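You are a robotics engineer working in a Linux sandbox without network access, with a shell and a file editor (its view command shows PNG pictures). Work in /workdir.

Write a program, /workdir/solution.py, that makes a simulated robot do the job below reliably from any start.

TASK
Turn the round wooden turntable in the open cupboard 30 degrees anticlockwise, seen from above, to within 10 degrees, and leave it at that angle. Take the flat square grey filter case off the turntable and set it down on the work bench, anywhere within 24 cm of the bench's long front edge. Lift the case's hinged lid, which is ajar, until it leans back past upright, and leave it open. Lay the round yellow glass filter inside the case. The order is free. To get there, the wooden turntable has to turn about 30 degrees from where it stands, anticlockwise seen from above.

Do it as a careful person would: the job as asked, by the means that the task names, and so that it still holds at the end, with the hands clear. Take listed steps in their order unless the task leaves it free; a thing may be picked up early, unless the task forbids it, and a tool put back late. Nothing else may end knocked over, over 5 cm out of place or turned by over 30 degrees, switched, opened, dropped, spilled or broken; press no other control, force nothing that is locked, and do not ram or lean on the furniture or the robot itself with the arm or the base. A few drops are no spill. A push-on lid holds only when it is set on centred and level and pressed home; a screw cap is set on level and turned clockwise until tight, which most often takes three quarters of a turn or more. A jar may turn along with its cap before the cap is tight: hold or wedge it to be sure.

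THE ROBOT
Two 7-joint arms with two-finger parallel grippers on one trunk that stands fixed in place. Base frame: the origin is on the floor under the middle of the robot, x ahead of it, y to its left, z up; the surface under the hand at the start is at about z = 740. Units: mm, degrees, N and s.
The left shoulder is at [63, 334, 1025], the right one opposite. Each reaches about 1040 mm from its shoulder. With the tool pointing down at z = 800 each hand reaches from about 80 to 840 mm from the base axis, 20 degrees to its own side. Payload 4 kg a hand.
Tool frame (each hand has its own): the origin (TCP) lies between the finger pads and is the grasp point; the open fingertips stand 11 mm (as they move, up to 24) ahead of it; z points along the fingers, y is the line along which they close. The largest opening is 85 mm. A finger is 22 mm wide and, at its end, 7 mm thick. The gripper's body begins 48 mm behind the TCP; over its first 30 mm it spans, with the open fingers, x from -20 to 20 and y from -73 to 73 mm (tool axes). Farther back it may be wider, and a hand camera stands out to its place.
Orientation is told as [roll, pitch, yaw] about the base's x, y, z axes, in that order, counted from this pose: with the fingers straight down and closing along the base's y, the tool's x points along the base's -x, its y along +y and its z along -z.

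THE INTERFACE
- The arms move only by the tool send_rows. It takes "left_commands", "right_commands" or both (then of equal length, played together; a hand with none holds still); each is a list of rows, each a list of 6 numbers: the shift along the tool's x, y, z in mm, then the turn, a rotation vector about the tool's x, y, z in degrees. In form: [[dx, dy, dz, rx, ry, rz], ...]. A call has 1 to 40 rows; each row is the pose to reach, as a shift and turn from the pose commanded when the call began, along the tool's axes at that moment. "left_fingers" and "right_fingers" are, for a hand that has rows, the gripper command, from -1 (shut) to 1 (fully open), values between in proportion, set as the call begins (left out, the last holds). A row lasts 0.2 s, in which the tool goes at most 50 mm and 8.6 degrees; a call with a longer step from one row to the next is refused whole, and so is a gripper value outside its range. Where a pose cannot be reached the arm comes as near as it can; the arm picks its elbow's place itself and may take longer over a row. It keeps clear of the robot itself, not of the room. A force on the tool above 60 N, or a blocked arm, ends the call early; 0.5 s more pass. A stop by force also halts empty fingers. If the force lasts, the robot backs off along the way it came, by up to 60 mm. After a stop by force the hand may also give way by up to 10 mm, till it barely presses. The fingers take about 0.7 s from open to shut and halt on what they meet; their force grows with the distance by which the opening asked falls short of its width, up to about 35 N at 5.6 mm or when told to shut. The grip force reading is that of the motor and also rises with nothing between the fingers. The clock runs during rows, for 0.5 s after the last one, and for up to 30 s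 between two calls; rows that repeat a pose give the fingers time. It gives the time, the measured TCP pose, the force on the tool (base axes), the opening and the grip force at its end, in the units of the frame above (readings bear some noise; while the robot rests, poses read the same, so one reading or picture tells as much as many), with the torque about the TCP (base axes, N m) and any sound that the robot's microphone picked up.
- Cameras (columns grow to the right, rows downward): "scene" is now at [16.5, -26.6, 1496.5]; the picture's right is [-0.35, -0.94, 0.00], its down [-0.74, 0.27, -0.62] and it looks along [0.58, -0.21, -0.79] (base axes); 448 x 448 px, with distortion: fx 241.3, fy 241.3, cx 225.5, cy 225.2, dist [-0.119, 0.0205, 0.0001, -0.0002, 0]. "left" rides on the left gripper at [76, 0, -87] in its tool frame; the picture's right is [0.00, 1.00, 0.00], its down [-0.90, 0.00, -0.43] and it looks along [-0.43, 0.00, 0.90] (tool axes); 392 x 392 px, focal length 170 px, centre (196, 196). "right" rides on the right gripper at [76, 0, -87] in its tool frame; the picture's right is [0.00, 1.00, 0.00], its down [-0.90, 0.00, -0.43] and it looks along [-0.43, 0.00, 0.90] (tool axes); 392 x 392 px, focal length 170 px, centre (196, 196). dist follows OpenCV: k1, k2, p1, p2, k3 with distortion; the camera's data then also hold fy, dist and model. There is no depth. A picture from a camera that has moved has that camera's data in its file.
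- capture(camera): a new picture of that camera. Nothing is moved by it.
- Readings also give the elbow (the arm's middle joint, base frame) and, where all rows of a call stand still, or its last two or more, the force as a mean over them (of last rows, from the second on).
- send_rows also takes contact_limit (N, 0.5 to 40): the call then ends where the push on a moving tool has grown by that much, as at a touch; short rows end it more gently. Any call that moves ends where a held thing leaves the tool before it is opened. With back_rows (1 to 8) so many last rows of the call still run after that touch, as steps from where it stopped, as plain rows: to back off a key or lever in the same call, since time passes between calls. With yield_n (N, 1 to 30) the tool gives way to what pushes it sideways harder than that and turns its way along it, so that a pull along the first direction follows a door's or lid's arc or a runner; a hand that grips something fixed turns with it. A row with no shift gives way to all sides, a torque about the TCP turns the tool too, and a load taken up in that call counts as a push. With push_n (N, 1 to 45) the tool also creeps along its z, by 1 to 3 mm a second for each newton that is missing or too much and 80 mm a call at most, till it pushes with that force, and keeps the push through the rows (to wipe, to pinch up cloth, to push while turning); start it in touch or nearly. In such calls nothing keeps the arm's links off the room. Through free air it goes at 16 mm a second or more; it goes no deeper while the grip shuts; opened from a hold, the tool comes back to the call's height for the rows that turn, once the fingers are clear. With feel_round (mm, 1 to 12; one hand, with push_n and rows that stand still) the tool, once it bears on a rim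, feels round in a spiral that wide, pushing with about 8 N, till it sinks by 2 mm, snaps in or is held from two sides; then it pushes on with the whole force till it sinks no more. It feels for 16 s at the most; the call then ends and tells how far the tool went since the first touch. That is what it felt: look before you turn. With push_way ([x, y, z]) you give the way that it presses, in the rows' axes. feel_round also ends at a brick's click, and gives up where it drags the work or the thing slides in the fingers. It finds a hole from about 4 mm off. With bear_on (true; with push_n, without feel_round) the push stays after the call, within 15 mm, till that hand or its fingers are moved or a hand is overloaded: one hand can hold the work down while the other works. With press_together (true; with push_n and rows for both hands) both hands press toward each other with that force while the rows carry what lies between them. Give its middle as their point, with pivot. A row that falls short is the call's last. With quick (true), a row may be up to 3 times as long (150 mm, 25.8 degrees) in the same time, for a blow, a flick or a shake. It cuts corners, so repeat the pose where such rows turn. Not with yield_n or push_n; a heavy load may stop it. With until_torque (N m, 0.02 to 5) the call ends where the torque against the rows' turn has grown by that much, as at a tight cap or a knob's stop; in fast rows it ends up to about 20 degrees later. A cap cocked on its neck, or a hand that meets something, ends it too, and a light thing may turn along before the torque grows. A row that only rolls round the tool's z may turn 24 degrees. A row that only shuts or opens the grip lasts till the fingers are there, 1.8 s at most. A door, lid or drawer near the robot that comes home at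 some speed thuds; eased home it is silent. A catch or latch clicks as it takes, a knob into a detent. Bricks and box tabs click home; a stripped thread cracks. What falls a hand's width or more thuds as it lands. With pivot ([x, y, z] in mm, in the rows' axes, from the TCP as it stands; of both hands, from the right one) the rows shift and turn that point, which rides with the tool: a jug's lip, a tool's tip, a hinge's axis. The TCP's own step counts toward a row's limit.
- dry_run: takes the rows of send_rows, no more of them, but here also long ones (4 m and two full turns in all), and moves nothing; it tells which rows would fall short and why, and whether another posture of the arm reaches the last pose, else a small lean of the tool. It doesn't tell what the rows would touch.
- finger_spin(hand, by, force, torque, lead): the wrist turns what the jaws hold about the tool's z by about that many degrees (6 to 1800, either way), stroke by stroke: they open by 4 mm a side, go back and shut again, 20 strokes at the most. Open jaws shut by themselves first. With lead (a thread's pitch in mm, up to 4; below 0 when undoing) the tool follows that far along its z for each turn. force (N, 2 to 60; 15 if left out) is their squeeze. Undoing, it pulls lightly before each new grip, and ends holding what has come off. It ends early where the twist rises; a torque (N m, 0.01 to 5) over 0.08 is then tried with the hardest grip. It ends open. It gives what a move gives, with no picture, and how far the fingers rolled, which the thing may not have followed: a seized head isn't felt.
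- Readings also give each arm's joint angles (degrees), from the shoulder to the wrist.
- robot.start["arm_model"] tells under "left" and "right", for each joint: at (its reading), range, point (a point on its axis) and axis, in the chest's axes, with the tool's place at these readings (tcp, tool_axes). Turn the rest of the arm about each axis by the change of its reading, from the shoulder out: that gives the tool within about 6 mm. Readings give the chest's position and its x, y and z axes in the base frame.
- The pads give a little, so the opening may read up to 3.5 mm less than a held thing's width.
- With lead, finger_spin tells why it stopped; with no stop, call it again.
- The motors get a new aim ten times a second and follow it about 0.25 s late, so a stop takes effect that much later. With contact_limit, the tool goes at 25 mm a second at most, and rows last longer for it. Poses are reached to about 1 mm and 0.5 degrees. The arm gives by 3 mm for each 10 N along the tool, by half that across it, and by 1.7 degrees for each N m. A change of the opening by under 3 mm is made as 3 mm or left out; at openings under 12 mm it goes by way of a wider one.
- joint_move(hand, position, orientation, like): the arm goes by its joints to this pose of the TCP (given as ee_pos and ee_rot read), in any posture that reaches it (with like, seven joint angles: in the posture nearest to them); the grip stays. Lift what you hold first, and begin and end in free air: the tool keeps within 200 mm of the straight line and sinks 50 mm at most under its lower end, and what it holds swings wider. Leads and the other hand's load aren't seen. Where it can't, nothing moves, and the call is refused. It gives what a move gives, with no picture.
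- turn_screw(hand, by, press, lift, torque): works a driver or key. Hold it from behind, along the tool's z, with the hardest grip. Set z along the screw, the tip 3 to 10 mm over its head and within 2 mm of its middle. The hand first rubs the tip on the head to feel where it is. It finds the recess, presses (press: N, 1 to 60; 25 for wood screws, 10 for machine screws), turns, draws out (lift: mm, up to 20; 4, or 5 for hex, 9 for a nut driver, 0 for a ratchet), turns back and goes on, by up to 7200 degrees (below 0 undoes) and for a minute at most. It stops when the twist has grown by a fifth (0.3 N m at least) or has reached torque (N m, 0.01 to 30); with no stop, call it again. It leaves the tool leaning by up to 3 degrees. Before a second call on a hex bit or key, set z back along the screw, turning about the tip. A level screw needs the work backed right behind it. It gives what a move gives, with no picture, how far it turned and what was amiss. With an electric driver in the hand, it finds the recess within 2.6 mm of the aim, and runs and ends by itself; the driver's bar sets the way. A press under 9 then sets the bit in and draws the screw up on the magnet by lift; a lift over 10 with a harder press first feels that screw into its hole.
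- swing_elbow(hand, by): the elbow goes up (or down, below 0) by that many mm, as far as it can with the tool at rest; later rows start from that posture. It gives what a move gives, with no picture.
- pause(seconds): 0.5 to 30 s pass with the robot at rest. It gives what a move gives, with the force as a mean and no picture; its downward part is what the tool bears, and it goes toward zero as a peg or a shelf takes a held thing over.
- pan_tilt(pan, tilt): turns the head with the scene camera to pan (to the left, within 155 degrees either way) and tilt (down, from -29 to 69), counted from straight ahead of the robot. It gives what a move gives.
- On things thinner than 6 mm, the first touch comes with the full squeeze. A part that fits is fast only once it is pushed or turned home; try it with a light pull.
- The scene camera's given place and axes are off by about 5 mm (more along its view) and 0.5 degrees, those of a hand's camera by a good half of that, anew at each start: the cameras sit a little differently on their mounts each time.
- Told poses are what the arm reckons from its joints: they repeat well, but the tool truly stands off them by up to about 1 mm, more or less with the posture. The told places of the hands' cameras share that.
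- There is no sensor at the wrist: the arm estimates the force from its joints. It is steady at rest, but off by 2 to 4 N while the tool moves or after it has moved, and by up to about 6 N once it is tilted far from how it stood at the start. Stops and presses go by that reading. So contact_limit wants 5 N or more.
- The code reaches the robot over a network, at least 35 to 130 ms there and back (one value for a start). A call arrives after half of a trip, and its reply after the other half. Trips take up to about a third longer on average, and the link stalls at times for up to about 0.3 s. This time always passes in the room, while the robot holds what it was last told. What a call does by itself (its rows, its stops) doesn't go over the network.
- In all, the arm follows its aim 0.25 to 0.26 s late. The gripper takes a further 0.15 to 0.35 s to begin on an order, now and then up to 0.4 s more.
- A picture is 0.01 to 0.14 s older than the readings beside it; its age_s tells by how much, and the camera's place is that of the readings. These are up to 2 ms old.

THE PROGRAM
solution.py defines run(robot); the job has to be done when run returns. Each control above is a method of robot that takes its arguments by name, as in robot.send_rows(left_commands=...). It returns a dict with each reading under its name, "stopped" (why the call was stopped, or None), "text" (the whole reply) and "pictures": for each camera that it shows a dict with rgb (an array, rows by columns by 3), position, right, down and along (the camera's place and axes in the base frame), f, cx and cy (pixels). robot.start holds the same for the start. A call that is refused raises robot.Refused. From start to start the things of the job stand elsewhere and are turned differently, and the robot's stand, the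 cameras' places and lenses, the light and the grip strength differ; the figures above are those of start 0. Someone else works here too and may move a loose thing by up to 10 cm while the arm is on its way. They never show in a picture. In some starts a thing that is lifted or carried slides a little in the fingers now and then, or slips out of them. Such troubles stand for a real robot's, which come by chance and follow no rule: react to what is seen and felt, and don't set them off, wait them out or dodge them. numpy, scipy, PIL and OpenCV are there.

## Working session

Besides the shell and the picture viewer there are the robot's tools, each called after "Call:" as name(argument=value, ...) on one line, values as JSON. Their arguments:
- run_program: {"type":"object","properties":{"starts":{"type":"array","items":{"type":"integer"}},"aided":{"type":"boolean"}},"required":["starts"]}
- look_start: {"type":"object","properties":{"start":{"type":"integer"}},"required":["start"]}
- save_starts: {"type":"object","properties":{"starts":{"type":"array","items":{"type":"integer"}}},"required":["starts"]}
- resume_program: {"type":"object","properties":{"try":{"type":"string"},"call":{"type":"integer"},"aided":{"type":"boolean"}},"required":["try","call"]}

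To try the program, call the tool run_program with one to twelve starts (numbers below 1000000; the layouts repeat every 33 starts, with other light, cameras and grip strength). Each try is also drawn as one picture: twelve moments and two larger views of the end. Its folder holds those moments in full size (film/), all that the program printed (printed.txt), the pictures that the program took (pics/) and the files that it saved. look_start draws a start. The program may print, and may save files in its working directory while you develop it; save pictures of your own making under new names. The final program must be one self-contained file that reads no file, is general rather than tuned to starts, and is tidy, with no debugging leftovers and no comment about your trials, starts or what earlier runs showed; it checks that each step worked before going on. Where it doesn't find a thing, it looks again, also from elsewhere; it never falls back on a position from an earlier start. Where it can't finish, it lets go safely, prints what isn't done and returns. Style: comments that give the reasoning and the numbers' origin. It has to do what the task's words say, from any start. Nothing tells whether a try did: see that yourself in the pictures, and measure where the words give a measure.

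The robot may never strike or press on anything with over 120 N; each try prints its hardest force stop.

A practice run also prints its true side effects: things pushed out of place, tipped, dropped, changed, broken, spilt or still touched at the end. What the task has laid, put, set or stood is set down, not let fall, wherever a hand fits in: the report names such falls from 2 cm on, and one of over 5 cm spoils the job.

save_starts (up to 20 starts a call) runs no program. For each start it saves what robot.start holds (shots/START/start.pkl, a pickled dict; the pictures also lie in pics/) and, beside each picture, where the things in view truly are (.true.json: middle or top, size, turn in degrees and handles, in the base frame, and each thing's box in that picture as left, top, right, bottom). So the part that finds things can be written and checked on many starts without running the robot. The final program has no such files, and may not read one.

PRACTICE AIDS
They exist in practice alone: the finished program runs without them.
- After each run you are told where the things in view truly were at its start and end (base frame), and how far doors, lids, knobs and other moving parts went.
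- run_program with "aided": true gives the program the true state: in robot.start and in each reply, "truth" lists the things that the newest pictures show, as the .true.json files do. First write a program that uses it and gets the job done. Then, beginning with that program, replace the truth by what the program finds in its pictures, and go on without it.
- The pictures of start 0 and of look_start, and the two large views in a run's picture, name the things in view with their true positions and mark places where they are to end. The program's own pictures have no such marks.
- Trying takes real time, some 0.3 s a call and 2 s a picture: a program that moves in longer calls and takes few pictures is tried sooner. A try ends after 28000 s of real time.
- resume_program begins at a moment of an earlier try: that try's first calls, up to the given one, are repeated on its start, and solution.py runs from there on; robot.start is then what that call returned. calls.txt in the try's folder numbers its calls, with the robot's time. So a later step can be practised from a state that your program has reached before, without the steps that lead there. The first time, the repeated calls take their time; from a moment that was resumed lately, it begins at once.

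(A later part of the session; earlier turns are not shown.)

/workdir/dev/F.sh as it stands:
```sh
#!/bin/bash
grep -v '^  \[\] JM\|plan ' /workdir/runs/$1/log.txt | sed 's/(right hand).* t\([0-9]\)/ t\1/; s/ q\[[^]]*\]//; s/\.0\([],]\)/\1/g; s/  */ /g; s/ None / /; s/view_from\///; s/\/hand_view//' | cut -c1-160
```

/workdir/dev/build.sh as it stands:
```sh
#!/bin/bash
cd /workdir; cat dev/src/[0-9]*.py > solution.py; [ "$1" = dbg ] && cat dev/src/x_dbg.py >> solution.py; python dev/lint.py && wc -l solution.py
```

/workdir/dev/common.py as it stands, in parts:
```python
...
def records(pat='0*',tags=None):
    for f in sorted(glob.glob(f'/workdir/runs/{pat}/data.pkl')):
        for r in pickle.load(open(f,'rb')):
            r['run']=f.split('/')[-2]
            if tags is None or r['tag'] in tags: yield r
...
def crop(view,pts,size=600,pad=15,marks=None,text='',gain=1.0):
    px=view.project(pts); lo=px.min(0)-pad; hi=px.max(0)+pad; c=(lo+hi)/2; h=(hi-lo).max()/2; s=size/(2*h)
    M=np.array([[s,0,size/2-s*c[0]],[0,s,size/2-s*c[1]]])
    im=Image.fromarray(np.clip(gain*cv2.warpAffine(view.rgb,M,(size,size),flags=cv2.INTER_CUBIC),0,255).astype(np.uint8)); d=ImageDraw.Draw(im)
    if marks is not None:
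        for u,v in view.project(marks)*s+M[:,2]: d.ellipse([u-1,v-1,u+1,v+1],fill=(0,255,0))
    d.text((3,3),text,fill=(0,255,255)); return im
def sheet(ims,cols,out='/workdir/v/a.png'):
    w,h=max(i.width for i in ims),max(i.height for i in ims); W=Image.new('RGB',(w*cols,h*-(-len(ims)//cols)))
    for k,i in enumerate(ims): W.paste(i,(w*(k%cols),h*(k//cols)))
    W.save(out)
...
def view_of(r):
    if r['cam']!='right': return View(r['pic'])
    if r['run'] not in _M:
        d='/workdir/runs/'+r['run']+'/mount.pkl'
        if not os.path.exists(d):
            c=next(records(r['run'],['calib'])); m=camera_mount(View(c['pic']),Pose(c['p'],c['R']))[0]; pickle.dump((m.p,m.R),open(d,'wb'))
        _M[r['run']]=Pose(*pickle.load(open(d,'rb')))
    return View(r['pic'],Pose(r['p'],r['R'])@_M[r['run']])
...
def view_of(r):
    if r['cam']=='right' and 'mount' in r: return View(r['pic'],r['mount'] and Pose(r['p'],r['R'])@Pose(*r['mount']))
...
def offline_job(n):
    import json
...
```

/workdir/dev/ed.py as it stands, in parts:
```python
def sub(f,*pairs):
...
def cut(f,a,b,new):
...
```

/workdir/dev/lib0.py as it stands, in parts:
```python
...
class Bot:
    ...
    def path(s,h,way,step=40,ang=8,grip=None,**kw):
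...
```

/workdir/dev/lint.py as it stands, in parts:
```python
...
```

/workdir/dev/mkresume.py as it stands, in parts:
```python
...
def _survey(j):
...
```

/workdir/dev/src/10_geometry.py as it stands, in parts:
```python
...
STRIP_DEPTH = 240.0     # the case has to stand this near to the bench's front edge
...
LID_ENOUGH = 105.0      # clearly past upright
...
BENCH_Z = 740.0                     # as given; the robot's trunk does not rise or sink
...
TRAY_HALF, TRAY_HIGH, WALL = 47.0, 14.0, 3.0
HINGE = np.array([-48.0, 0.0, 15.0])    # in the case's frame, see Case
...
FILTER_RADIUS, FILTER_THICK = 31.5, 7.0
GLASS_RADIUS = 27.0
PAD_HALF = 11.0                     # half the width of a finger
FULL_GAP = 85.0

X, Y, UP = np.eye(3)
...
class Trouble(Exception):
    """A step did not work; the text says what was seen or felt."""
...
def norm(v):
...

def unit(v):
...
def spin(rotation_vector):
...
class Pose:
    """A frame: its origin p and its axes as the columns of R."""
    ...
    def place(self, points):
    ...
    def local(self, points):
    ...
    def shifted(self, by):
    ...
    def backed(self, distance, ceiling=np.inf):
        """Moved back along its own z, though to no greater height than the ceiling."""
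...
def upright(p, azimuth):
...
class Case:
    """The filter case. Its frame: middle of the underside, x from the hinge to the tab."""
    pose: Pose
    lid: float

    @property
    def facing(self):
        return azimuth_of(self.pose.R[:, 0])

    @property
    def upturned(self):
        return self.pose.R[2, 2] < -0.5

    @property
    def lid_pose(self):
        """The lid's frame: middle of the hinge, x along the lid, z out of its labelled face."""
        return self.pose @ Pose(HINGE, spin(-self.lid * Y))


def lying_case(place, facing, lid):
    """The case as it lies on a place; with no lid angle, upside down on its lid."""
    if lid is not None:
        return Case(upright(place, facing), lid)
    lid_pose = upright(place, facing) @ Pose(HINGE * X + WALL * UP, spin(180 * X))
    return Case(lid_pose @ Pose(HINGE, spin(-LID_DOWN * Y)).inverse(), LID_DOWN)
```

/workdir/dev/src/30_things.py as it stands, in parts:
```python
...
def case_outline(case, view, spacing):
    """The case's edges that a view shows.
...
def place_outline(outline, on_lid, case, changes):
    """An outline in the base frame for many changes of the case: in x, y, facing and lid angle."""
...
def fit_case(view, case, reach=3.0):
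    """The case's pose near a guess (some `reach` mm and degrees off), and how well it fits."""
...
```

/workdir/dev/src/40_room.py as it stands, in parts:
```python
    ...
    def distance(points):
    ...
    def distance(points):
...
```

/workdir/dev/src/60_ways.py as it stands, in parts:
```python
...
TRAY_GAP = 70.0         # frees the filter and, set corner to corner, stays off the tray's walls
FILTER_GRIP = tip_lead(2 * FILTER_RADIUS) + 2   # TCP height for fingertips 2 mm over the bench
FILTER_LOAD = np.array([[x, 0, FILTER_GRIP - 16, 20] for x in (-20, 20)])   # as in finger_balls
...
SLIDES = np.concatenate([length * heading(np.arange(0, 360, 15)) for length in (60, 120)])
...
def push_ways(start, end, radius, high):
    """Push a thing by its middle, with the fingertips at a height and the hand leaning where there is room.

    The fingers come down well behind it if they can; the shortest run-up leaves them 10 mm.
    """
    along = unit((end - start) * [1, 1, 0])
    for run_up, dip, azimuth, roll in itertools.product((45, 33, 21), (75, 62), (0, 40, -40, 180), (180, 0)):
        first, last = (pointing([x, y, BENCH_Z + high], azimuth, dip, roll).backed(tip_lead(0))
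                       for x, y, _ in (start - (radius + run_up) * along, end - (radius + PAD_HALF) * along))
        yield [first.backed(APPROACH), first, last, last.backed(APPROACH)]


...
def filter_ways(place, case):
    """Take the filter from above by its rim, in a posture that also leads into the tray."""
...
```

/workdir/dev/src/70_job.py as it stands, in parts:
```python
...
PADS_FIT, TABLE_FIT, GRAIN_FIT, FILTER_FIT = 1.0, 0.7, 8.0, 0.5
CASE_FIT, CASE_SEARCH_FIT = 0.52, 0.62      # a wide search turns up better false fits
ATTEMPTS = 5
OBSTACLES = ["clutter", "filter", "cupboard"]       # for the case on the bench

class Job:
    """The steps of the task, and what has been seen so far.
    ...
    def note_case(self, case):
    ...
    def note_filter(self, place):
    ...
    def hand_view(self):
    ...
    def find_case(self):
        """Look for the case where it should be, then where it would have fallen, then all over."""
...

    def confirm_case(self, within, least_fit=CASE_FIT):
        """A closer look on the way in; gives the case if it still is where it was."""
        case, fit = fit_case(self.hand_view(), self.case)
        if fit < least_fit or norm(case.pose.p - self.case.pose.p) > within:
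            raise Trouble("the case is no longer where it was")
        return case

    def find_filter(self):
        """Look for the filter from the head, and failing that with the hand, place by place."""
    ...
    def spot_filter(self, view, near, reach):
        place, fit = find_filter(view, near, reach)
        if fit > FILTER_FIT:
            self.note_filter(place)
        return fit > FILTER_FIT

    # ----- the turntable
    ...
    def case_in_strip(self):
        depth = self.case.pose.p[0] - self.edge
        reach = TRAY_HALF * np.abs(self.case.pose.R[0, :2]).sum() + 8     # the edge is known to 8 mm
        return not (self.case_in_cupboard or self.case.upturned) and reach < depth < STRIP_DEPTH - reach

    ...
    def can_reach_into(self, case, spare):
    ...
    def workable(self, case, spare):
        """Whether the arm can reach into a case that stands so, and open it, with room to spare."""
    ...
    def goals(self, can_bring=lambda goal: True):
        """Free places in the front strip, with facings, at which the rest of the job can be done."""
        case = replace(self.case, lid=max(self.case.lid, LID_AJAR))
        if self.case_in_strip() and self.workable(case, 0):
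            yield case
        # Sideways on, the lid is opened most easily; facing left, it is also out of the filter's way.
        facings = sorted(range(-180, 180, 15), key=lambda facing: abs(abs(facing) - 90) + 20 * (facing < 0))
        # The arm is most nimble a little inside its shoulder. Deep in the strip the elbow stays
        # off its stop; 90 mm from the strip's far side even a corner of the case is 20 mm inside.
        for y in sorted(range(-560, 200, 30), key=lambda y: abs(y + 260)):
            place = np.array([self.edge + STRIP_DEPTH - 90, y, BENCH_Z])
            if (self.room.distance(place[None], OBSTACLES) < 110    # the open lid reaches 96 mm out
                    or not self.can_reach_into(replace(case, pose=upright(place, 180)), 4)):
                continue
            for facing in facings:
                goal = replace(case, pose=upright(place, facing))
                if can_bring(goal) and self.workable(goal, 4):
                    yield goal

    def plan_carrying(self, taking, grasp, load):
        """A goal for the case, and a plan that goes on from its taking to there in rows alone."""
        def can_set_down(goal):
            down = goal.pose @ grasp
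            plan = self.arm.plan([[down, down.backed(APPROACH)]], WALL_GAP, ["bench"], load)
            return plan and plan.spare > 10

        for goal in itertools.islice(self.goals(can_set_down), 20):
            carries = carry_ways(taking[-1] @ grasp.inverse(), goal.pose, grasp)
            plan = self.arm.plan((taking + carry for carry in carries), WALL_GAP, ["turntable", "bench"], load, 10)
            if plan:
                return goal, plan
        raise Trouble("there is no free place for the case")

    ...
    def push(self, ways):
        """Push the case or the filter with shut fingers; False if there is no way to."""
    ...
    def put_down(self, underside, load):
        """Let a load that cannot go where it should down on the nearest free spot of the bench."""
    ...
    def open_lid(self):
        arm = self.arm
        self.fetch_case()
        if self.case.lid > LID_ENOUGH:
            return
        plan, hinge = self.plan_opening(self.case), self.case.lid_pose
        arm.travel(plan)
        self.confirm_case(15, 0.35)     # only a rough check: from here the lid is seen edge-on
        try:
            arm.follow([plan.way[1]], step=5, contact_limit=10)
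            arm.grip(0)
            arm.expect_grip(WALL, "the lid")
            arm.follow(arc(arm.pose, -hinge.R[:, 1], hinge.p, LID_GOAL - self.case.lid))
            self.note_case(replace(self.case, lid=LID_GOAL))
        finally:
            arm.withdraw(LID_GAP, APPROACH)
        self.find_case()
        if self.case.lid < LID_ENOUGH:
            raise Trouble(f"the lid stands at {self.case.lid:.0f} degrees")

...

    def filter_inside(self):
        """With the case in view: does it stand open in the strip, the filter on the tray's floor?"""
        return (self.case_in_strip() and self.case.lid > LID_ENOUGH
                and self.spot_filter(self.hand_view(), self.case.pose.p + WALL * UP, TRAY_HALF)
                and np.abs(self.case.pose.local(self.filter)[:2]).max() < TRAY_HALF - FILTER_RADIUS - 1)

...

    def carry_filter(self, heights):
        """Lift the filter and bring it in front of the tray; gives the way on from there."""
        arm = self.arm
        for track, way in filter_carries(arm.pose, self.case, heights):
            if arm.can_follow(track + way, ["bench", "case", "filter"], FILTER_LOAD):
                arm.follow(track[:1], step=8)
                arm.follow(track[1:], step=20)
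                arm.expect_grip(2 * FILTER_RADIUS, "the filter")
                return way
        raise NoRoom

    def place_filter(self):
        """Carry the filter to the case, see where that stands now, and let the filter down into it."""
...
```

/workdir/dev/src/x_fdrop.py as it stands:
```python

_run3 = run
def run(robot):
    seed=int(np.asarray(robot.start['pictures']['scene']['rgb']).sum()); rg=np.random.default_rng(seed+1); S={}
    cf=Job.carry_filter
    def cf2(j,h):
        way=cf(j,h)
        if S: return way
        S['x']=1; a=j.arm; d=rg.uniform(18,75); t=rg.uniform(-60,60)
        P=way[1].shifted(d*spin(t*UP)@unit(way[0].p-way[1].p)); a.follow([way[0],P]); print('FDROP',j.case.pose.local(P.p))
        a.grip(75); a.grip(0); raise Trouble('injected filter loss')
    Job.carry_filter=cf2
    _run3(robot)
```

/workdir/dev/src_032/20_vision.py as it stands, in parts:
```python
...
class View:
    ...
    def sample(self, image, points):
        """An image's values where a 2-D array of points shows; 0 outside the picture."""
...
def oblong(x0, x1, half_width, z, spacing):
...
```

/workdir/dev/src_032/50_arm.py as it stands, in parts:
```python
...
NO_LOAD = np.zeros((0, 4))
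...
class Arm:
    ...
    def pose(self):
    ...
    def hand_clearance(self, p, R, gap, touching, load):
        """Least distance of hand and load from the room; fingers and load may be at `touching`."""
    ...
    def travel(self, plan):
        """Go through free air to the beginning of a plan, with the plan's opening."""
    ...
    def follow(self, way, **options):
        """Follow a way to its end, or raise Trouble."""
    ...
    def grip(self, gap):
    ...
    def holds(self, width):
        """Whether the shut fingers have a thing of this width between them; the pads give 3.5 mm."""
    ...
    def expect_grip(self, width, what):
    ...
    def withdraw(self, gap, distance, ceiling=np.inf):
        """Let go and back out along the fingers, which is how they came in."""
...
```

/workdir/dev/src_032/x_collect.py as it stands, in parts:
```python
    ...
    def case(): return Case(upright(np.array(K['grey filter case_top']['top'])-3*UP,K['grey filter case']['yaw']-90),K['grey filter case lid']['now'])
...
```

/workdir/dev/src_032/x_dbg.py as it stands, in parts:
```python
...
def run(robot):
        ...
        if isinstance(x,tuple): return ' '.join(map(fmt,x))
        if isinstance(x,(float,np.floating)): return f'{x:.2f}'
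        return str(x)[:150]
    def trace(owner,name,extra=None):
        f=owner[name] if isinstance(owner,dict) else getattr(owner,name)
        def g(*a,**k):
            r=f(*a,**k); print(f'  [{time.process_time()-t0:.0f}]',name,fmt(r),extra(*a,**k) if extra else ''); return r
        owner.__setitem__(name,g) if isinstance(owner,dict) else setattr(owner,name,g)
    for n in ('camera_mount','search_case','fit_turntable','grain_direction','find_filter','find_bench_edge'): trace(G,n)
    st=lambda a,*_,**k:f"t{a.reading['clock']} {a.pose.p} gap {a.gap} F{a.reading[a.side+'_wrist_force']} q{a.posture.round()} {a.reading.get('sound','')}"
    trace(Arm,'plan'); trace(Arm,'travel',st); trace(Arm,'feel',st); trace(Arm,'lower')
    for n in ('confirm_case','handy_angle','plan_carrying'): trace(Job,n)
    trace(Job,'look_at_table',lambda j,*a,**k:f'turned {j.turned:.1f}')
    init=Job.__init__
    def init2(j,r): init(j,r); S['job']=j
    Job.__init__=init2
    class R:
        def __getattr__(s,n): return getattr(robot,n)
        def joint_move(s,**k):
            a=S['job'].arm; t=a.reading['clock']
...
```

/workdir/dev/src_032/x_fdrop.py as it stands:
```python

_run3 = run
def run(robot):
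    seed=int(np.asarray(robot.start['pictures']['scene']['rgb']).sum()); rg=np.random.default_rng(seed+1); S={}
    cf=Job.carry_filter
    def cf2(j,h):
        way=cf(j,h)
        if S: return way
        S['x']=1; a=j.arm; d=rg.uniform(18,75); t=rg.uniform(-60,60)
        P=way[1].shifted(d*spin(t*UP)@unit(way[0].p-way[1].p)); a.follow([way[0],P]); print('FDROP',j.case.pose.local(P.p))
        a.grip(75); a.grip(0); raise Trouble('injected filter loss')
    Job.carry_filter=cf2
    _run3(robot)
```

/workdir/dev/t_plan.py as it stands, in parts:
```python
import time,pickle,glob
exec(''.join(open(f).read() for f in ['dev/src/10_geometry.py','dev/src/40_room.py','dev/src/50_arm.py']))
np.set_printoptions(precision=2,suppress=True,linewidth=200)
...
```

```bash
cd /workdir && cat > dev/u20.py <<'E'
import sys; sys.path.insert(0,'dev')
from common import *
import re
ims=[]
for d in sorted(glob.glob('runs/033*')+glob.glob('runs/024*')):
    run=d.split('/')[-1]; R=list(records(run)); L=open(d+'/log.txt').read().split('\n'); c=None
    for k,l in enumerate(L):
        m=re.search(r'search_case Case\(\[([^]]*)\] f([-\d.]+) l([-\d.]+)\)',l)
        if m: c=Case(upright(np.array(m[1].split(),float),float(m[2])),float(m[3]))
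        if l.startswith('PIC') and 'open_lid/confirm' in l:
            i=int(l.split()[1]); v=view_of(R[i]); cc,fit=fit_case(v,c)
            ok=not any('opening the lid:' in x for x in L[k:k+8])
            border=oblong(-38,38,38,0,25)[:,0]
            w=v.sample(v.warmth,np.array([c.pose.place(border+3*UP),c.lid_pose.place(border+47*X)]))
            print(run,i,ok,round(fit,2),(cc.pose.p-c.pose.p).round(1),round(cc.facing-c.facing,1),round(cc.lid-c.lid,1),w.mean(1),w.max(1))
            if not ok or len(ims)<3:
                o,ol,_=case_outline(c,v,4); P=place_outline(o,ol,c,np.zeros((1,4)))[0][0]; ims.append(crop(v,P,380,50,P,f'{run} {ok} {fit:.2f}'))
sheet(ims,4)
E
python dev/u20.py
```

```text
024_start100 22 True 0.83 [ 0.3 -0.8  0. ] -0.5 0.1 [0.   0.05] [0.04 0.09]
024_start106 14 True 0.81 [ 1.  -1.4  0. ] 0.4 -1.1 [0.02 0.08] [0.06 0.13]
024_start113 17 True 0.75 [2.4 1.6 0. ] -1.0 0.9 [-0.03  0.05] [0.01 0.1 ]
024_start114 10 True 0.77 [1.4 1.1 0. ] 0.0 0.6 [0.02 0.1 ] [0.07 0.15]
024_start115 12 True 0.79 [ 2.6 -3.6  0. ] 0.3 1.7 [0.08 0.16] [0.17 0.21]
024_start130 10 True 0.76 [-0.7  1.1  0. ] 0.3 1.2 [0.05 0.14] [0.11 0.2 ]
024_start131 10 True 0.68 [1.3 1.3 0. ] -0.2 1.3 [-0.    0.05] [0.02 0.11]
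033_start132 10 True 0.81 [ 0.8 -2.7  0. ] 0.1 -0.4 [0.02 0.05] [0.05 0.12]
033_start135 10 False 0.82 [ 1.3 -2.2  0. ] -0.5 -0.4 [0.04 0.06] [0.09 0.1 ]
033_start135 12 True 0.81 [ 1.4 -1.4  0. ] -0.8 0.6 [0.04 0.09] [0.07 0.15]
033_start139 16 True 0.79 [0.5 0.9 0. ] -0.2 0.4 [-0.07 -0.03] [-0.04  0.04]
033_start143 10 True 0.79 [1.6 0.8 0. ] -0.6 0.7 [-0.    0.06] [0.04 0.12]
033_start146 12 True 0.64 [ 1.3 -0.7  0. ] -0.3 1.9 [0.   0.03] [0.02 0.12]
033_start147 10 True 0.87 [ 0.2 -0.3  0. ] 0.3 0.3 [0.01 0.01] [0.04 0.02]
033_start148 12 True 0.81 [ 1.6 -0.3  0. ] -0.5 1.3 [0.09 0.16] [0.16 0.22]
033_start155 10 True 0.67 [ 0.6 -2.   0. ] -0.7 1.6 [0.06 0.08] [0.07 0.15]
033_start163 10 True 0.86 [ 0.9 -1.5  0. ] -0.6 0.0 [0.02 0.04] [0.04 0.11]
033_start164 16 False 0.82 [-0.3 -0.5  0. ] 0.2 -0.2 [0.02 0.05] [0.04 0.11]
033_start164 20 True 0.81 [-0.6 -0.6  0. ] -0.1 -0.2 [0.02 0.05] [0.04 0.09]
```

View /workdir/v/a.png

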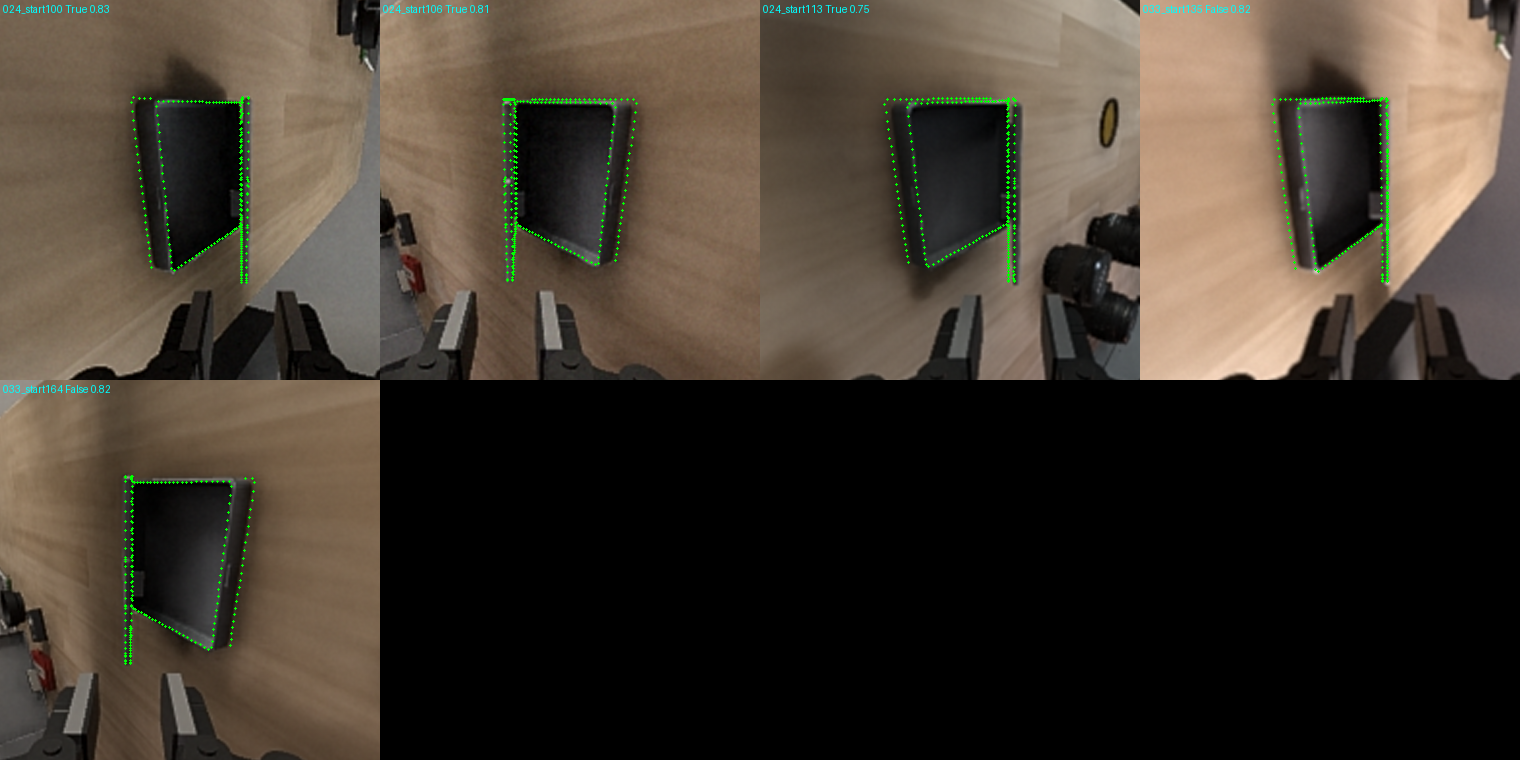

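```bash
cd /workdir && cat > /tmp/e.py <<'E'
import sys; sys.path.insert(0,'dev')
from ed import *
sub('10_geometry.py',
('''    @property
    def lid_pose(self):''','''    @property
    def half_depth(self):
        """How far its corners reach out from its middle along the base's x."""
        return TRAY_HALF * np.abs(self.pose.R[0, :2]).sum()

    @property
    def lid_pose(self):'''),
('''        return self.pose @ Pose(HINGE, spin(-self.lid * Y))

''','''        return self.pose @ Pose(HINGE, spin(-self.lid * Y))

    def seat(self, place):
        """How high over the bench the filter lies if its middle is at a place."""
        out = np.abs(self.pose.local(place)[:2]) - TRAY_HALF
        if out.max() < 2 - WALL - FILTER_RADIUS:        # a look is good to 2 mm
            return ON_FLOOR
        return ON_WALL if norm(np.maximum(out, 0)) < FILTER_RADIUS - WALL else 0.0

'''),
('''GLASS_RADIUS = 27.0
''','''GLASS_RADIUS = 27.0
ON_FLOOR, ON_WALL = WALL, 11.0      # the filter's height in the tray, and propped on the tray's wall
'''))
sub('70_job.py',
('ATTEMPTS = 5\n','ATTEMPTS = 6\n'),
('''        reach = TRAY_HALF * np.abs(self.case.pose.R[0, :2]).sum() + 8     # the edge is known to 8 mm
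''','''        reach = self.case.half_depth + 8        # the edge is known to 8 mm
'''),
('''    def confirm_case(self, within, least_fit=CASE_FIT):''','''    def confirm_case(self, within):'''),
('fit < least_fit or','fit < CASE_FIT or'),
('''        self.confirm_case(15, 0.35)     # only a rough check: from here the lid is seen edge-on
        try:
            arm.follow([plan.way[1]], step=5, contact_limit=10)
''','''        self.confirm_case(8)        # only a check: from here the lid is seen edge-on
        try:
            arm.follow([plan.way[1]], step=5, contact_limit=10)
            self.confirm_case(8)
'''),
('''        place, fit = find_filter(view, near, reach)
        if fit > FILTER_FIT:
            self.note_filter(place)
        return fit > FILTER_FIT
''','''        """Search a view for the filter round about a place; True if it is there."""
        place, _ = find_filter(view, np.r_[near[:2], BENCH_Z + ON_FLOOR], reach)
        # Where it shows tells how high it lies, and with that height its place comes out exactly.
        place, fit = find_filter(view, np.r_[place[:2], BENCH_Z + self.case.seat(place)], 20)
        if fit > FILTER_FIT:
            self.note_filter(place)
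        return fit > FILTER_FIT
'''))
cut('70_job.py','        # The arm is most nimble','    def plan_carrying','''        stands = [replace(case, pose=upright([self.edge, 0, BENCH_Z], facing)) for facing in facings]
        # The arm is most nimble a little inside its shoulder. Deep in the strip the elbow stays
        # off its stop, so the case's far corner comes 20 mm short of the strip's far side.
        for y in sorted(range(-560, 200, 30), key=lambda y: abs(y + 260)):
            row = [replace(stand, pose=stand.pose.shifted([STRIP_DEPTH - 20 - stand.half_depth, y, 0]))
                   for stand in stands]
            # The open lid reaches 96 mm out from the case's middle.
            if self.room.distance(row[0].pose.p[None], OBSTACLES) > 105 and self.can_reach_into(row[0], 15):
                yield from (goal for goal in row if can_bring(goal) and self.workable(goal, 4))

''')
cut('70_job.py','    def filter_inside','    def carry_filter','''    def spot_filter_at_case(self):
        """With the case in view: whether the filter shows in it, on it or beside it."""
        return self.spot_filter(self.hand_view(), self.case.pose.p, 2 * TRAY_HALF)

    def filter_inside(self):
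        return self.filter[2] == BENCH_Z + ON_FLOOR

    def plan_filter(self, place):
        if self.case.seat(place):
            return None
        return self.arm.plan(filter_ways(place, self.case), FULL_GAP, ["bench", "case", "filter"], FILTER_LOAD, 5)

    def free_filter(self):
        """Push a filter that hangs into the tray in, and any other to where it can be gripped."""
        start = np.r_[self.filter[:2], BENCH_Z]
        high = 4 + (TRAY_HIGH if self.case.seat(start) else 0)      # for the fingertips: half way up its rim
        if np.abs(self.case.pose.local(start)[:2]).max() < TRAY_HALF - WALL:
            return self.push(push_ways(start, self.case.pose.p, FILTER_RADIUS, high))
        for slide in sorted(SLIDES, key=lambda slide: -self.room.distance(start + 60 * unit(slide), ["case"])):
            end = start + slide
            room = self.room.distance(np.linspace(start, end, 12), ["case", "clutter"])
            if (room.min() >= min(room[0], FILTER_RADIUS + 5) and end[0] > self.edge + 50
                    and self.plan_filter(end) and self.push(push_ways(start, end, FILTER_RADIUS, high))):
                return True
        return False

    def lay_filter(self):
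        arm = self.arm
        self.open_lid()
        if not self.spot_filter_at_case():
            self.find_filter()
        if self.filter_inside():
            return
        take = self.reach_filter()
        try:
            self.take_filter(take)
            self.place_filter()
        except Trouble:
            if arm.holds(2 * FILTER_RADIUS):
                self.put_down(arm.pose.p - FILTER_GRIP * UP, FILTER_LOAD)
            raise
        finally:
            arm.withdraw(max(arm.gap, TRAY_GAP), 100)
        self.find_case()
        if not (self.case_in_strip() and self.case.lid > LID_ENOUGH):
            raise Trouble("the case no longer stands open in its place")
        if not (self.spot_filter_at_case() and self.filter_inside()):
            raise Trouble("the filter does not lie on the tray's floor")

    def reach_filter(self):
        """Go over the filter, planning anew until a look from there bears the plan out; gives the grip."""
        for _ in range(4):
            expected, plan = self.filter, self.plan_filter(self.filter)
            if plan is None and self.free_filter():
                raise Trouble("the filter lay where it could not be gripped, and was pushed")
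            self.arm.travel(plan)
            if not self.spot_filter(self.hand_view(), expected, 130):
                raise Trouble("the filter is not under the hand")
            if norm(self.filter - expected) < 5:
                return plan.way[1]
        raise Trouble("the looks do not agree on where the filter lies")

    def take_filter(self, take):
        """Come down with a look after each stretch, and grip the rim."""
        arm = self.arm
        for back in (30, 0):
            arm.follow([take.backed(back)], step=5, contact_limit=10)
            # The open fingers have 11 mm to spare on either side.
            if not self.spot_filter(self.hand_view(), self.filter, 40) or norm((self.filter - take.p)[:2]) > 5:
                raise Trouble("the filter is no longer where it was")
            take = Pose(self.filter + FILTER_GRIP * UP, take.R)
        arm.grip(0)
        arm.expect_grip(2 * FILTER_RADIUS, "the filter")

''')
sub('x_dbg.py',("'search_case',","'search_case',"),("    for n in ('confirm_case',","""    cc=Job.confirm_case; fc=G['fit_case']
    def cc2(j,w):
        trace(G,'fit_case')
        try: return cc(j,w)
        finally: G['fit_case']=fc
    Job.confirm_case=cc2
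    for n in ("""))
E
python /tmp/e.py && dev/build.sh && python dev/t_plan4.py && cat > dev/u21.py <<'E'
import sys; sys.path.insert(0,'dev')
from common import *
j=offline_job(7); j.note_case(Case(upright([335.5,-200.3,740],-91),121)); R=list(records('033_start139'))
for i in (25,26,27,28,39):
    print(i,j.spot_filter(view_of(R[i]),j.case.pose.p,94),j.filter,find_filter(view_of(R[i]),j.filter,20)[1])
j.spot_filter(view_of(R[25]),j.case.pose.p,94)
S=[]; j.arm.travel=S.append; j.arm.feel=j.arm.withdraw=lambda *a,**k:None
print(j.plan_filter(j.filter),j.free_filter(),[(w.p,w.R[:,2]) for w in S[0].way],S[0].spare)
E
python dev/u21.py
```

```text
ATTR? get
ATTR? pop
1674 solution.py
0 a30 az -15>-90 sp 48>15 y -260 f 90 via [ 645 -232  770] t1
1 a30 az -15>-90 sp 52>15 y -260 f 90 via [ 695 -280  770] t1
2 a30 az -15>-90 sp 52>15 y -260 f 90 via [ 645 -185  770] t1
3 a30 az -15>-90 sp 52>15 y -260 f 90 via [ 695 -232  770] t1
4 a30 az -15>-90 sp 52>15 y -260 f 90 via [ 695 -280  770] t1
5 a30 az -15>-90 sp 48>15 y -260 f 90 via [ 645 -232  770] t1
6 a30 az -15>-90 sp 48>15 y -260 f 90 via [ 645 -232  770] t1
7 a30 az -15>-90 sp 38>13 y -260 f 90 via [ 645 -280  770] t1
8 a30 az -15>-90 sp 48>15 y -260 f 90 via [ 645 -232  770] t1
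9 a30 az -15>-90 sp 52>15 y -260 f 90 via [ 645 -185  770] t1
10 a30 az -15>-90 sp 52>15 y -260 f 90 via [ 645 -185  770] t1
11 a30 az -15>-90 sp 38>13 y -260 f 90 via [ 645 -280  770] t1
12 a30 az -15>-90 sp 52>15 y -260 f 90 via [ 695 -280  770] t1
13 a30 az -15>-90 sp 48>15 y -260 f 90 via [ 645 -232  770] t1
14 a30 az 39>-75 sp 32>13 y -260 f 105 via [ 644 -163  910] t2
15 a30 az 48>90 sp 28>15 y -260 f -90 via [ 645 -160  770] t1
16 a-15 az 30>-60 sp 15>11 y -140 f -150 via [ 644 -187  910] t7
17 a30 az -15>-90 sp 38>13 y -260 f 90 via [ 645 -280  770] t1
18 a30 az -15>-90 sp 52>15 y -260 f 90 via [ 645 -185  770] t1
19 a30 az -15>-90 sp 52>15 y -260 f 90 via [ 645 -185  770] t1
20 a30 az -15>-90 sp 48>15 y -260 f 90 via [ 645 -232  770] t1
21 a30 az -15>-90 sp 52>15 y -260 f 90 via [ 695 -232  770] t1
22 a30 az -15>-90 sp 52>15 y -260 f 90 via [ 645 -185  770] t1
23 a30 az 26>-120 sp 16>11 y -500 f 150 via [ 644 -179  910] t14
24 a30 az -15>-90 sp 52>14 y -260 f 90 via [ 695 -232  770] t1
25 a30 az -15>-90 sp 38>13 y -260 f 90 via [ 645 -280  770] t1
26 a30 az -15>-90 sp 52>15 y -260 f 90 via [ 695 -232  770] t1
27 a30 az -15>-90 sp 52>15 y -260 f 90 via [ 695 -185  770] t1
28 a30 az -15>-90 sp 48>15 y -260 f 90 via [ 645 -232  770] t1
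29 a30 az -15>-90 sp 38>13 y -260 f 90 via [ 645 -280  770] t1
30 a30 az -15>-90 sp 48>15 y -260 f 90 via [ 645 -232  770] t1
31 a30 az 35>-75 sp 31>14 y -260 f 105 via [ 694 -166  910] t2
32 a30 az -26>-120 sp 35>15 y -500 f 150 via [ 644 -267  770] t12
25 True [ 390.5 -188.3  751. ] 0.7240591645240784
26 True [ 401.5 -191.3  751. ] 0.7518513202667236
27 True [ 388.5 -189.3  751. ] 0.653517484664917
28 True [ 386.5 -189.3  751. ] 0.6134094595909119
39 True [ 392.5 -185.3  751. ] 0.7262174487113953Traceback (most recent call last):
  File "/workdir/dev/u21.py", line 8, in <module>
    print(j.plan_filter(j.filter),j.free_filter(),[(w.p,w.R[:,2]) for w in S[0].way],S[0].spare)
                                                                           ~^^^
IndexError: list index out of range
```

```bash
cd /workdir && sed -i 's/STRIP_DEPTH - 20 - stand/STRIP_DEPTH - 26 - stand/; s/far corner comes 20 mm short/far corner comes 26 mm short/' dev/src/70_job.py && python dev/t_plan4.py 0 7 14 15 16 23 31 32; cat >> dev/u21.py <<'E'
E
cat > dev/u22.py <<'E'
import sys; sys.path.insert(0,'dev')
from common import *
j=offline_job(7); j.note_case(Case(upright([335.5,-200.3,740],-91),121)); j.note_filter(np.array([390.5,-188.3,751]))
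start=np.r_[j.filter[:2],740]
for slide in sorted(SLIDES, key=lambda slide: -j.room.distance(start + 60 * unit(slide), ["case"]))[:20]:
    end=start+slide; room=j.room.distance(np.linspace(start,end,12),['case','clutter'])
    W=list(push_ways(start,end,FILTER_RADIUS,18))
    hc=lambda w,t:j.arm.hand_clearance(np.array([p.p for p in w]),np.array([p.R for p in w]),0,t,NO_LOAD).min()
    print(slide,room.min().round(),bool(j.plan_filter(end)),max(hc(w[:2],['bench']) for w in W).round(1),max(hc(w,['bench','case','filter']) for w in W).round(1))
E
python dev/u22.py
```

```text
0 a30 az -15>-90 sp 48>15 y -230 f 90 via [ 644 -231  770] t1
7 a30 az -15>-90 sp 38>12 y -200 f 90 via [ 553 -281  770] t2
14 a30 az 39>-75 sp 32>13 y -230 f 105 via [ 644 -161  910] t2
15 a30 az 48>90 sp 28>15 y -230 f -90 via [ 644 -158  770] t1
16 a-15 az 30>-60 sp 15>10 y -140 f -150 via [ 643 -187  910] t7
23 a30 az 26>-60 sp 16>11 y -140 f -150 via [ 643 -161  910] t7
31 a30 az 35>-75 sp 31>13 y -260 f 105 via [ 694 -166  910] t2
32 a30 az -26>-60 sp 35>15 y -140 f -150 via [ 547 -243  770] t5
[60.  0.  0.] 8.0 False 1.6 30.1
[120.   0.   0.] 8.0 False 1.6 17.2
[ 57.96 -15.53   0.  ] 8.0 True 1.6 27.0
[115.91 -31.06   0.  ] 8.0 True 1.6 27.0
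[57.96 15.53  0.  ] 8.0 False 1.6 29.2
[115.91  31.06   0.  ] 2.0 False 1.6 -0.3
[ 51.96 -30.     0.  ] 8.0 True 0.7 15.4
[103.92 -60.     0.  ] 8.0 True 0.7 15.4
[51.96 30.    0.  ] 8.0 False 1.6 29.2
[103.92  60.     0.  ] 0.0 False 1.6 -7.3
[ 42.43 -42.43   0.  ] 8.0 True -8.7 5.7
[ 84.85 -84.85   0.  ] 8.0 True -8.7 5.7
[42.43 42.43  0.  ] 8.0 False 1.6 26.2
[84.85 84.85  0.  ] 0.0 False 1.6 -8.0
[30.   51.96  0.  ] 8.0 False 3.0 23.8
[ 60.   103.92   0.  ] 8.0 False 3.0 -11.7
[ 30.   -51.96   0.  ] 8.0 True -11.1 -1.6
[  60.   -103.92    0.  ] 8.0 True -11.1 -1.6
[15.53 57.96  0.  ] 8.0 False 7.6 22.4
[ 31.06 115.91   0.  ] 8.0 False 7.6 -15.4
```

```bash
cd /workdir && cat > /tmp/e.py <<'E'
import sys; sys.path.insert(0,'dev')
from ed import *
sub('60_ways.py',
('''    for run_up, dip, azimuth, roll in itertools.product((45, 33, 21), (75, 62), (0, 40, -40, 180), (180, 0)):
''','''    azimuths = sorted(range(-180, 180, 45), key=abs)
    for run_up, dip, azimuth, roll in itertools.product((45, 33, 21), (75, 62), azimuths, (180, 0)):
'''))
sub('70_job.py',('can_reach_into(row[0], 15)','can_reach_into(row[0], 8)'))
E
python /tmp/e.py; python dev/u21.py | tail -2;  python dev/t_plan4.py 0 2 7 11 14 15 16 23 31 32; time python dev/t_land.py
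```

```text
39 True [ 392.5 -185.3  751. ] 0.7262174487113953
None True [(array([ 334.81, -186.7 ,  854.05]), array([-0.18,  0.18, -0.97])), (array([ 321.08, -172.97,  781.61]), array([-0.18,  0.18, -0.97])), (array([ 411.88, -197.3 ,  781.61]), array([-0.18,  0.18, -0.97])), (array([ 425.6 , -211.03,  854.05]), array([-0.18,  0.18, -0.97]))] 9.040685063251459
0 a30 az -15>-90 sp 48>15 y -260 f 90 via [ 644 -232  770] t1
2 a30 az -15>-90 sp 52>15 y -260 f 90 via [ 644 -185  770] t1
7 a30 az -15>-90 sp 38>13 y -260 f 90 via [ 644 -280  770] t1
11 a30 az -15>-90 sp 38>13 y -260 f 90 via [ 644 -280  770] t1
14 a30 az 39>-75 sp 32>12 y -260 f 105 via [ 644 -163  910] t2
15 a30 az 48>-75 sp 28>12 y -260 f 105 via [ 644 -160  910] t2
16 a-15 az 30>-60 sp 15>10 y -140 f -150 via [ 643 -187  910] t12
23 a30 az 26>-60 sp 16>11 y -140 f -150 via [ 643 -161  910] t12
31 a30 az 35>-75 sp 31>13 y -260 f 105 via [ 694 -166  910] t2
32 a30 az -26>-60 sp 35>15 y -140 f -150 via [ 547 -243  770] t11
0 False [40, 40, 21, None] (array([ 357., -260.,  740.]), 90, 18, array([-27.,   2.,   0.])) sweep (array([ -77.  , -133.37,    0.  ]), array([ 0.26,  0.  , -0.97]), 10) 1s
1 False [39, 39, 16, None] (array([ 407., -260.,  740.]), 90, 32, array([-28.,  12.,   0.])) sweep (array([-108.89, -108.89,    0.  ]), array([ 0.26,  0.  , -0.97]), 12) 1s
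2 False [75, 27, 43, None] (array([ 357., -260.,  740.]), 90, 20, array([-24.,  10.,   0.])) sweep (array([-122.98,  -71.  ,    0.  ]), array([ 0.  ,  0.26, -0.97]), 1) 5s
3 False [36, 13, None, 41] (array([ 407., -260.,  740.]), 90, 34, array([3., 7., 0.])) sweep (array([-133.37,  -77.  ,    0.  ]), array([ 0.26,  0.  , -0.97]), 18) 1s
5 False [12, None, None, 18] (array([ 357., -260.,  740.]), 90, 12, array([-30.,  36.,   0.])) sweep (array([-148.75,   39.86,    0.  ]), array([ 0.18, -0.18, -0.97]), 12) 1s
7 False [73, 26, 33, None] (array([ 357., -260.,  740.]), 90, 15, array([-28.,  20.,  -0.])) sweep (array([-133.37,  -77.  ,    0.  ]), array([ 0.26,  0.  , -0.97]), 14) 1s
8 False [51, 51, 26, None] (array([ 357., -260.,  740.]), -90, 14, array([-29., -28.,  -0.])) sweep (array([-108.89, -108.89,    0.  ]), array([ 0.26,  0.  , -0.97]), 19) 1s
9 False [12, 20, 56, None] (array([ 357., -260.,  740.]), 90, 12, array([-23.,   0.,   0.])) sweep [] 5s
14 False [54, 54, 20, 12] (array([ 357., -260.,  740.]), 90, 19, array([-26.,   6.,   0.])) sweep (array([ -39.86, -148.75,    0.  ]), array([-0.18,  0.18, -0.97]), 4) 1s
16 False [21, None, None, 35] (array([ 357., -260.,  740.]), 90, 18, array([ 3., 10.,  0.])) sweep (array([-148.75,  -39.86,    0.  ]), array([ 0.26,  0.  , -0.97]), 20) 1s
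20 False [None, None, None, None] None sweep (array([-39.86, 148.75,   0.  ]), array([ 0.33, -0.33, -0.88]), 18) 1s
23 False [19, 0, 33, None] (array([ 357., -260.,  740.]), 90, 11, array([-14., -24.,  -0.])) sweep [] 1s
31 False [None, None, 15, None] (array([ 407., -260.,  740.]), 90, 15, array([-12., -16.,   0.])) sweep [] 1s
4 True [None] None sweep (array([ -77.  , -133.37,    0.  ]), array([ 0.33,  0.33, -0.88]), 3) 0s
6 True [10] (array([ 357., -260.,  740.]), 90, 10, array([  6., -25.,   0.])) sweep (array([   0., -154.,    0.]), array([ 0.  ,  0.47, -0.88]), 5) 1s
23 True [32] (array([ 357., -260.,  740.]), 90, 9, array([-28., -28.,   0.])) sweep (array([ -77.  , -133.37,    0.  ]), array([ 0.26,  0.  , -0.97]), 5) 1s
11 True [None] None sweep (array([ -77.  , -133.37,    0.  ]), array([ 0.33,  0.33, -0.88]), 3) 0s
12 True [31] (array([ 407., -260.,  740.]), -90, 3, array([-60.,  -0.,   0.])) sweep (array([-154.,    0.,    0.]), array([ 0.18, -0.18, -0.97]), 20) 2s
real	0m29.168s
user	0m29.243s
sys	0m0.132s
```

```bash
cd /workdir && cat > /tmp/x.py <<'E'
def _s2(j):
    _survey(j); j.note_case(Case(upright([338,-200,740],-91),121)); j.fallen=False
Job.survey=_s2
Job.set_table=lambda j:None
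E
python dev/mkresume.py 033_start139 7 338 -200 /tmp/x.py
```

```text
ATTR? get
ATTR? pop
1731 solution.py
```

Call:
resume_program(try="033_start139", call=116, aided=true)

```text
start 139: the program ran to its end; ended at 379 s after 44 calls; force stops 0; side effects: none; picture: runs/034_start139/film.png
truly, at the start (base frame, mm): wooden turntable middle [910.0, -240.0, 973.0], turned to -0.0 degrees (shut 0.0, open 360.0); grey filter case middle [834.0, -134.0, 990.0], turned -135.0 degrees; bench front strip top [315.0, -50.0, 740.0], turned -90.0 degrees; grey filter case lid middle [838.0, -138.0, 1020.0], turned to 24.6 degrees (shut 0.0, open 125.0); yellow filter middle [346.0, 39.0, 743.0], turned 44.0 degrees; grey filter case top [835.0, -135.0, 986.0], turned -135.0 degrees; wide-angle lens front cap middle [482.0, 18.0, 841.0], turned -70.0 degrees; wide-angle lens focus ring middle [482.0, 18.0, 804.0], turned to 0.0 degrees (shut 0.0, open 120.0); wide-angle lens middle [482.0, 18.0, 792.0], turned -70.0 degrees
truly, at the end (base frame, mm): wooden turntable middle [911.0, -239.0, 973.0], turned to 31.4 degrees (shut 0.0, open 360.0); grey filter case middle [335.0, -202.0, 747.0], turned -1.0 degrees; bench front strip top [315.0, -50.0, 740.0], turned -90.0 degrees; grey filter case lid middle [336.0, -128.0, 797.0], turned to 118.3 degrees (shut 0.0, open 125.0); yellow filter middle [336.0, -197.0, 747.0], turned -146.0 degrees; grey filter case top [335.0, -201.0, 743.0], turned -1.0 degrees; ultra-wide lens front cap middle [480.0, -120.0, 799.0], turned -115.0 degrees; ultra-wide lens focus ring middle [480.0, -120.0, 787.0], turned to 0.0 degrees (shut 0.0, open 120.0); ultra-wide lens middle [480.0, -120.0, 771.0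], turned -115.0 degrees; ultra-wide lens aperture ring middle [480.0, -120.0, 760.0], turned to 0.0 degrees (shut 0.0, open 51.0); wide-angle lens front cap middle [482.0, 18.0, 841.0], turned -70.0 degrees; reportage lens front cap middle [572.0, -50.0, 829.0], turned -82.0 degrees; wide-angle lens focus ring middle [482.0, 18.0, 804.0], turned to 0.0 degrees (shut 0.0, open 120.0); wide-angle lens middle [482.0, 18.0, 792.0], turned -70.0 degrees; reportage lens focus ring middle [572.0, -50.0, 799.0], turned to 0.0 degrees (shut 0.0, open 120.0); reportage lens middle [572.0, -50.0, 786.0], turned -82.0 degrees
truly, parts that move: wooden turntable turns from 0 (shut) to 360 (open) degrees: -0 at the start, -0 to 31.4 on the way, 31.4 at the end; grey filter case lid turns from 0 (shut) to 125 (open) degrees: 24.6 at the start, 24.5 to 118.4 on the way, 118.3 at the end; wide-angle lens focus ring turns from 0 (shut) to 120 (open) degrees: 0 at the start, 0 to 0 on the way, 0 at the end; cupboard wing latch turns from 0 (shut) to 90 (open) degrees: 90 at the start, 90 to 90 on the way, 90 at the end; right cupboard door turns from 0 (shut) to 128 (open) degrees: 128 at the start, 128 to 128 on the way, 128 at the end; telephoto lens aperture ring turns from 0 (shut) to 51 (open) degrees: 0 at the start, 0 to 0 on the way, 0 at the end; portrait lens focus ring turns from 0 (shut) to 120 (open) degrees: 0 at the start, 0 to 0 on the way, 0 at the end; ultra-wide lens focus ring turns from 0 (shut) to 120 (open) degrees: 0 at the start, 0 to 0 on the way, 0 at the end
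True
laying the filter in the case: the filter lay where it could not be gripped, and was pushed
Done: turntable at 30 degrees, lid at 122 degrees.
```

```bash
cd /workdir && dev/F.sh 034_start139 | grep -v 'search_case' | sed 's/\[\[9[^]]*\], [0-9.]*\]//' | cut -c1-135 | tail -58
```

```text
True
 [0] travel t273.3 [ 395.9 -286.6 829.1] gap 85.2 F[-1.1, -1.1, -0.5] 
PIC 0 find_case/look_for_case  [[336, -202, 747], -1, 0] [118.3] [[394, -190, 754], 19]
PIC 1 find_case/look_for_case  [[336, -202, 747], -1, 0] [118.3] [[394, -190, 754], 19]
PIC 2 find_case/look_for_case  [[336, -202, 747], -1, 0] [118.3] [[394, -190, 754], 19]
PIC 3 attempt/lay_filter/spot_filter_at_case  [[336, -202, 747], -1, 0] [118.3] [[394, -190, 754], 19]
 [13] find_filter [ 390.7 -185.6 743. ] 0.70 
 [13] find_filter [ 390.7 -188.6 751. ] 0.72 
 [15] feel t289.9 [ 395.8 -286.4 829.3] gap 0.0 F[-1, -1, -0.4] 
 [15] travel t302.1 [ 335.2 -186.9 853.4] gap 0.0 F[-0.3, -1.9, -2.1] 
 [15] feel t309.5 [ 412.1 -197.7 782.7] gap 0.0 F[-1.7, -0.8, -1.3] 
 [15] feel t310.3 [ 411.7 -197.6 782.6] gap 0.0 F[-1.7, -0.7, -1.5] 
 [15] feel t312.0 [ 425.6 -211.7 854.9] gap 0.0 F[-1.1, -1.3, -1.9] 
laying the filter in the case: the filter lay where it could not be gripped, and was pushed
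 [15] feel t313.8 [ 425.5 -211.6 854.5] gap 84.7 F[-1.1, -1.3, -1.8] 
 [15] travel t326.4 [ 393.6 -287.3 829.1] gap 84.7 F[-0.1, -0.3, -2.1] 
PIC 4 find_case/look_for_case  [[336, -202, 747], -1, 0] [118.3] [[415, -195, 743], 0]
PIC 5 attempt/lay_filter/spot_filter_at_case  [[336, -202, 747], -1, 0] [118.3] [[415, -195, 743], 0]
 [18] find_filter [ 414.7 -194.9 743. ] 0.94 
 [19] find_filter [ 415.7 -192.9 740. ] 0.92 
 [19] travel t341.9 [ 415.6 -192.8 859.8] gap 84.7 F[0.6, -1.5, -2.5] 
PIC 6 attempt/lay_filter/reach_filter  [[336, -202, 747], -1, 0] [118.3] [[415, -195, 743], 0]
 [19] find_filter [ 416.7 -193.9 743. ] 0.94 
 [19] find_filter [ 415.7 -193.9 740. ] 0.94 
 [19] feel t345.5 [ 416.1 -193.2 789.6] gap 84.7 F[0.7, 0, 0.1] 
PIC 7 attempt/lay_filter/take_filter  [[336, -202, 747], -1, 0] [118.3] [[415, -195, 743], 0]
 [19] find_filter [ 417.7 -194.9 743. ] 0.93 
 [19] find_filter [ 415.7 -194.9 740. ] 0.94 
 [19] feel t347.5 [ 415.7 -194.8 760.5] gap 84.7 F[0.9, -0.2, 0.4] 
PIC 8 attempt/lay_filter/take_filter  [[336, -202, 747], -1, 0] [118.3] [[415, -195, 743], 0]
 [19] find_filter [ 418.7 -193.9 743. ] 0.91 
 [19] find_filter [ 416.7 -193.9 740. ] 0.94 
 [19] feel t349.6 [ 415.9 -194.5 761.1] gap 63.6 F[0.9, 0.3, 1.2] 
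 [19] feel t351.0 [ 415.9 -194.8 789.6] gap 63.6 F[0, -0.5, -2.8] 
 [19] feel t356.3 [ 394.9 -262.4 790.3] gap 63.1 F[1.1, 1.6, -0.8] 
PIC 9 attempt/lay_filter/place_filter  [[335, -202, 747], -1, 0] [118.3] [[395, -263, 773], 0]
 [22] feel t360.8 [ 335.7 -198.6 790. ] gap 63.1 F[0.1, -0.6, -1.6] 
 [22] feel stopped in row 8 t363.1 [ 335.2 -198.5 765.3] gap 62.9 F[0.9, -0.7, 2.1] 
 [22] lower 2.22 
 [22] feel t364.3 [ 335.6 -198.1 765.4] gap 70.1 F[0.5, -1.7, 0.5] 
 [22] feel t366.0 [ 335.2 -198.2 865.4] gap 70.1 F[0.8, 0.3, -1.5] 
 [22] feel t367.2 [ 335.3 -198.2 865.2] gap 84.7 F[0.7, 0.1, -1.3] 
 [22] travel t371.7 [ 393.9 -284.7 828.5] gap 84.7 F[-0.4, -0.8, -1.3] 
PIC 10 find_case/look_for_case  [[335, -202, 747], -1, 0] [118.3] [[336, -197, 747], 0]
PIC 11 attempt/lay_filter/spot_filter_at_case  [[335, -202, 747], -1, 0] [118.3] [[336, -197, 747], 0]
 [26] find_filter [ 335.7 -193.8 743. ] 0.89 
 [26] find_filter [ 335.7 -193.8 743. ] 0.89 
 [26] travel t379.3 [ 320.2 -250. 1019.6] gap 84.7 F[0.7, -1.7, -2.5] 
Done: turntable at 30 degrees, lid at 122 degrees.
```

```bash
cd /workdir && dev/build.sh dbg && cat dev/src/x_fdrop.py >> solution.py
```

```text
ATTR? pop
ATTR? get
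1731 solution.py
```

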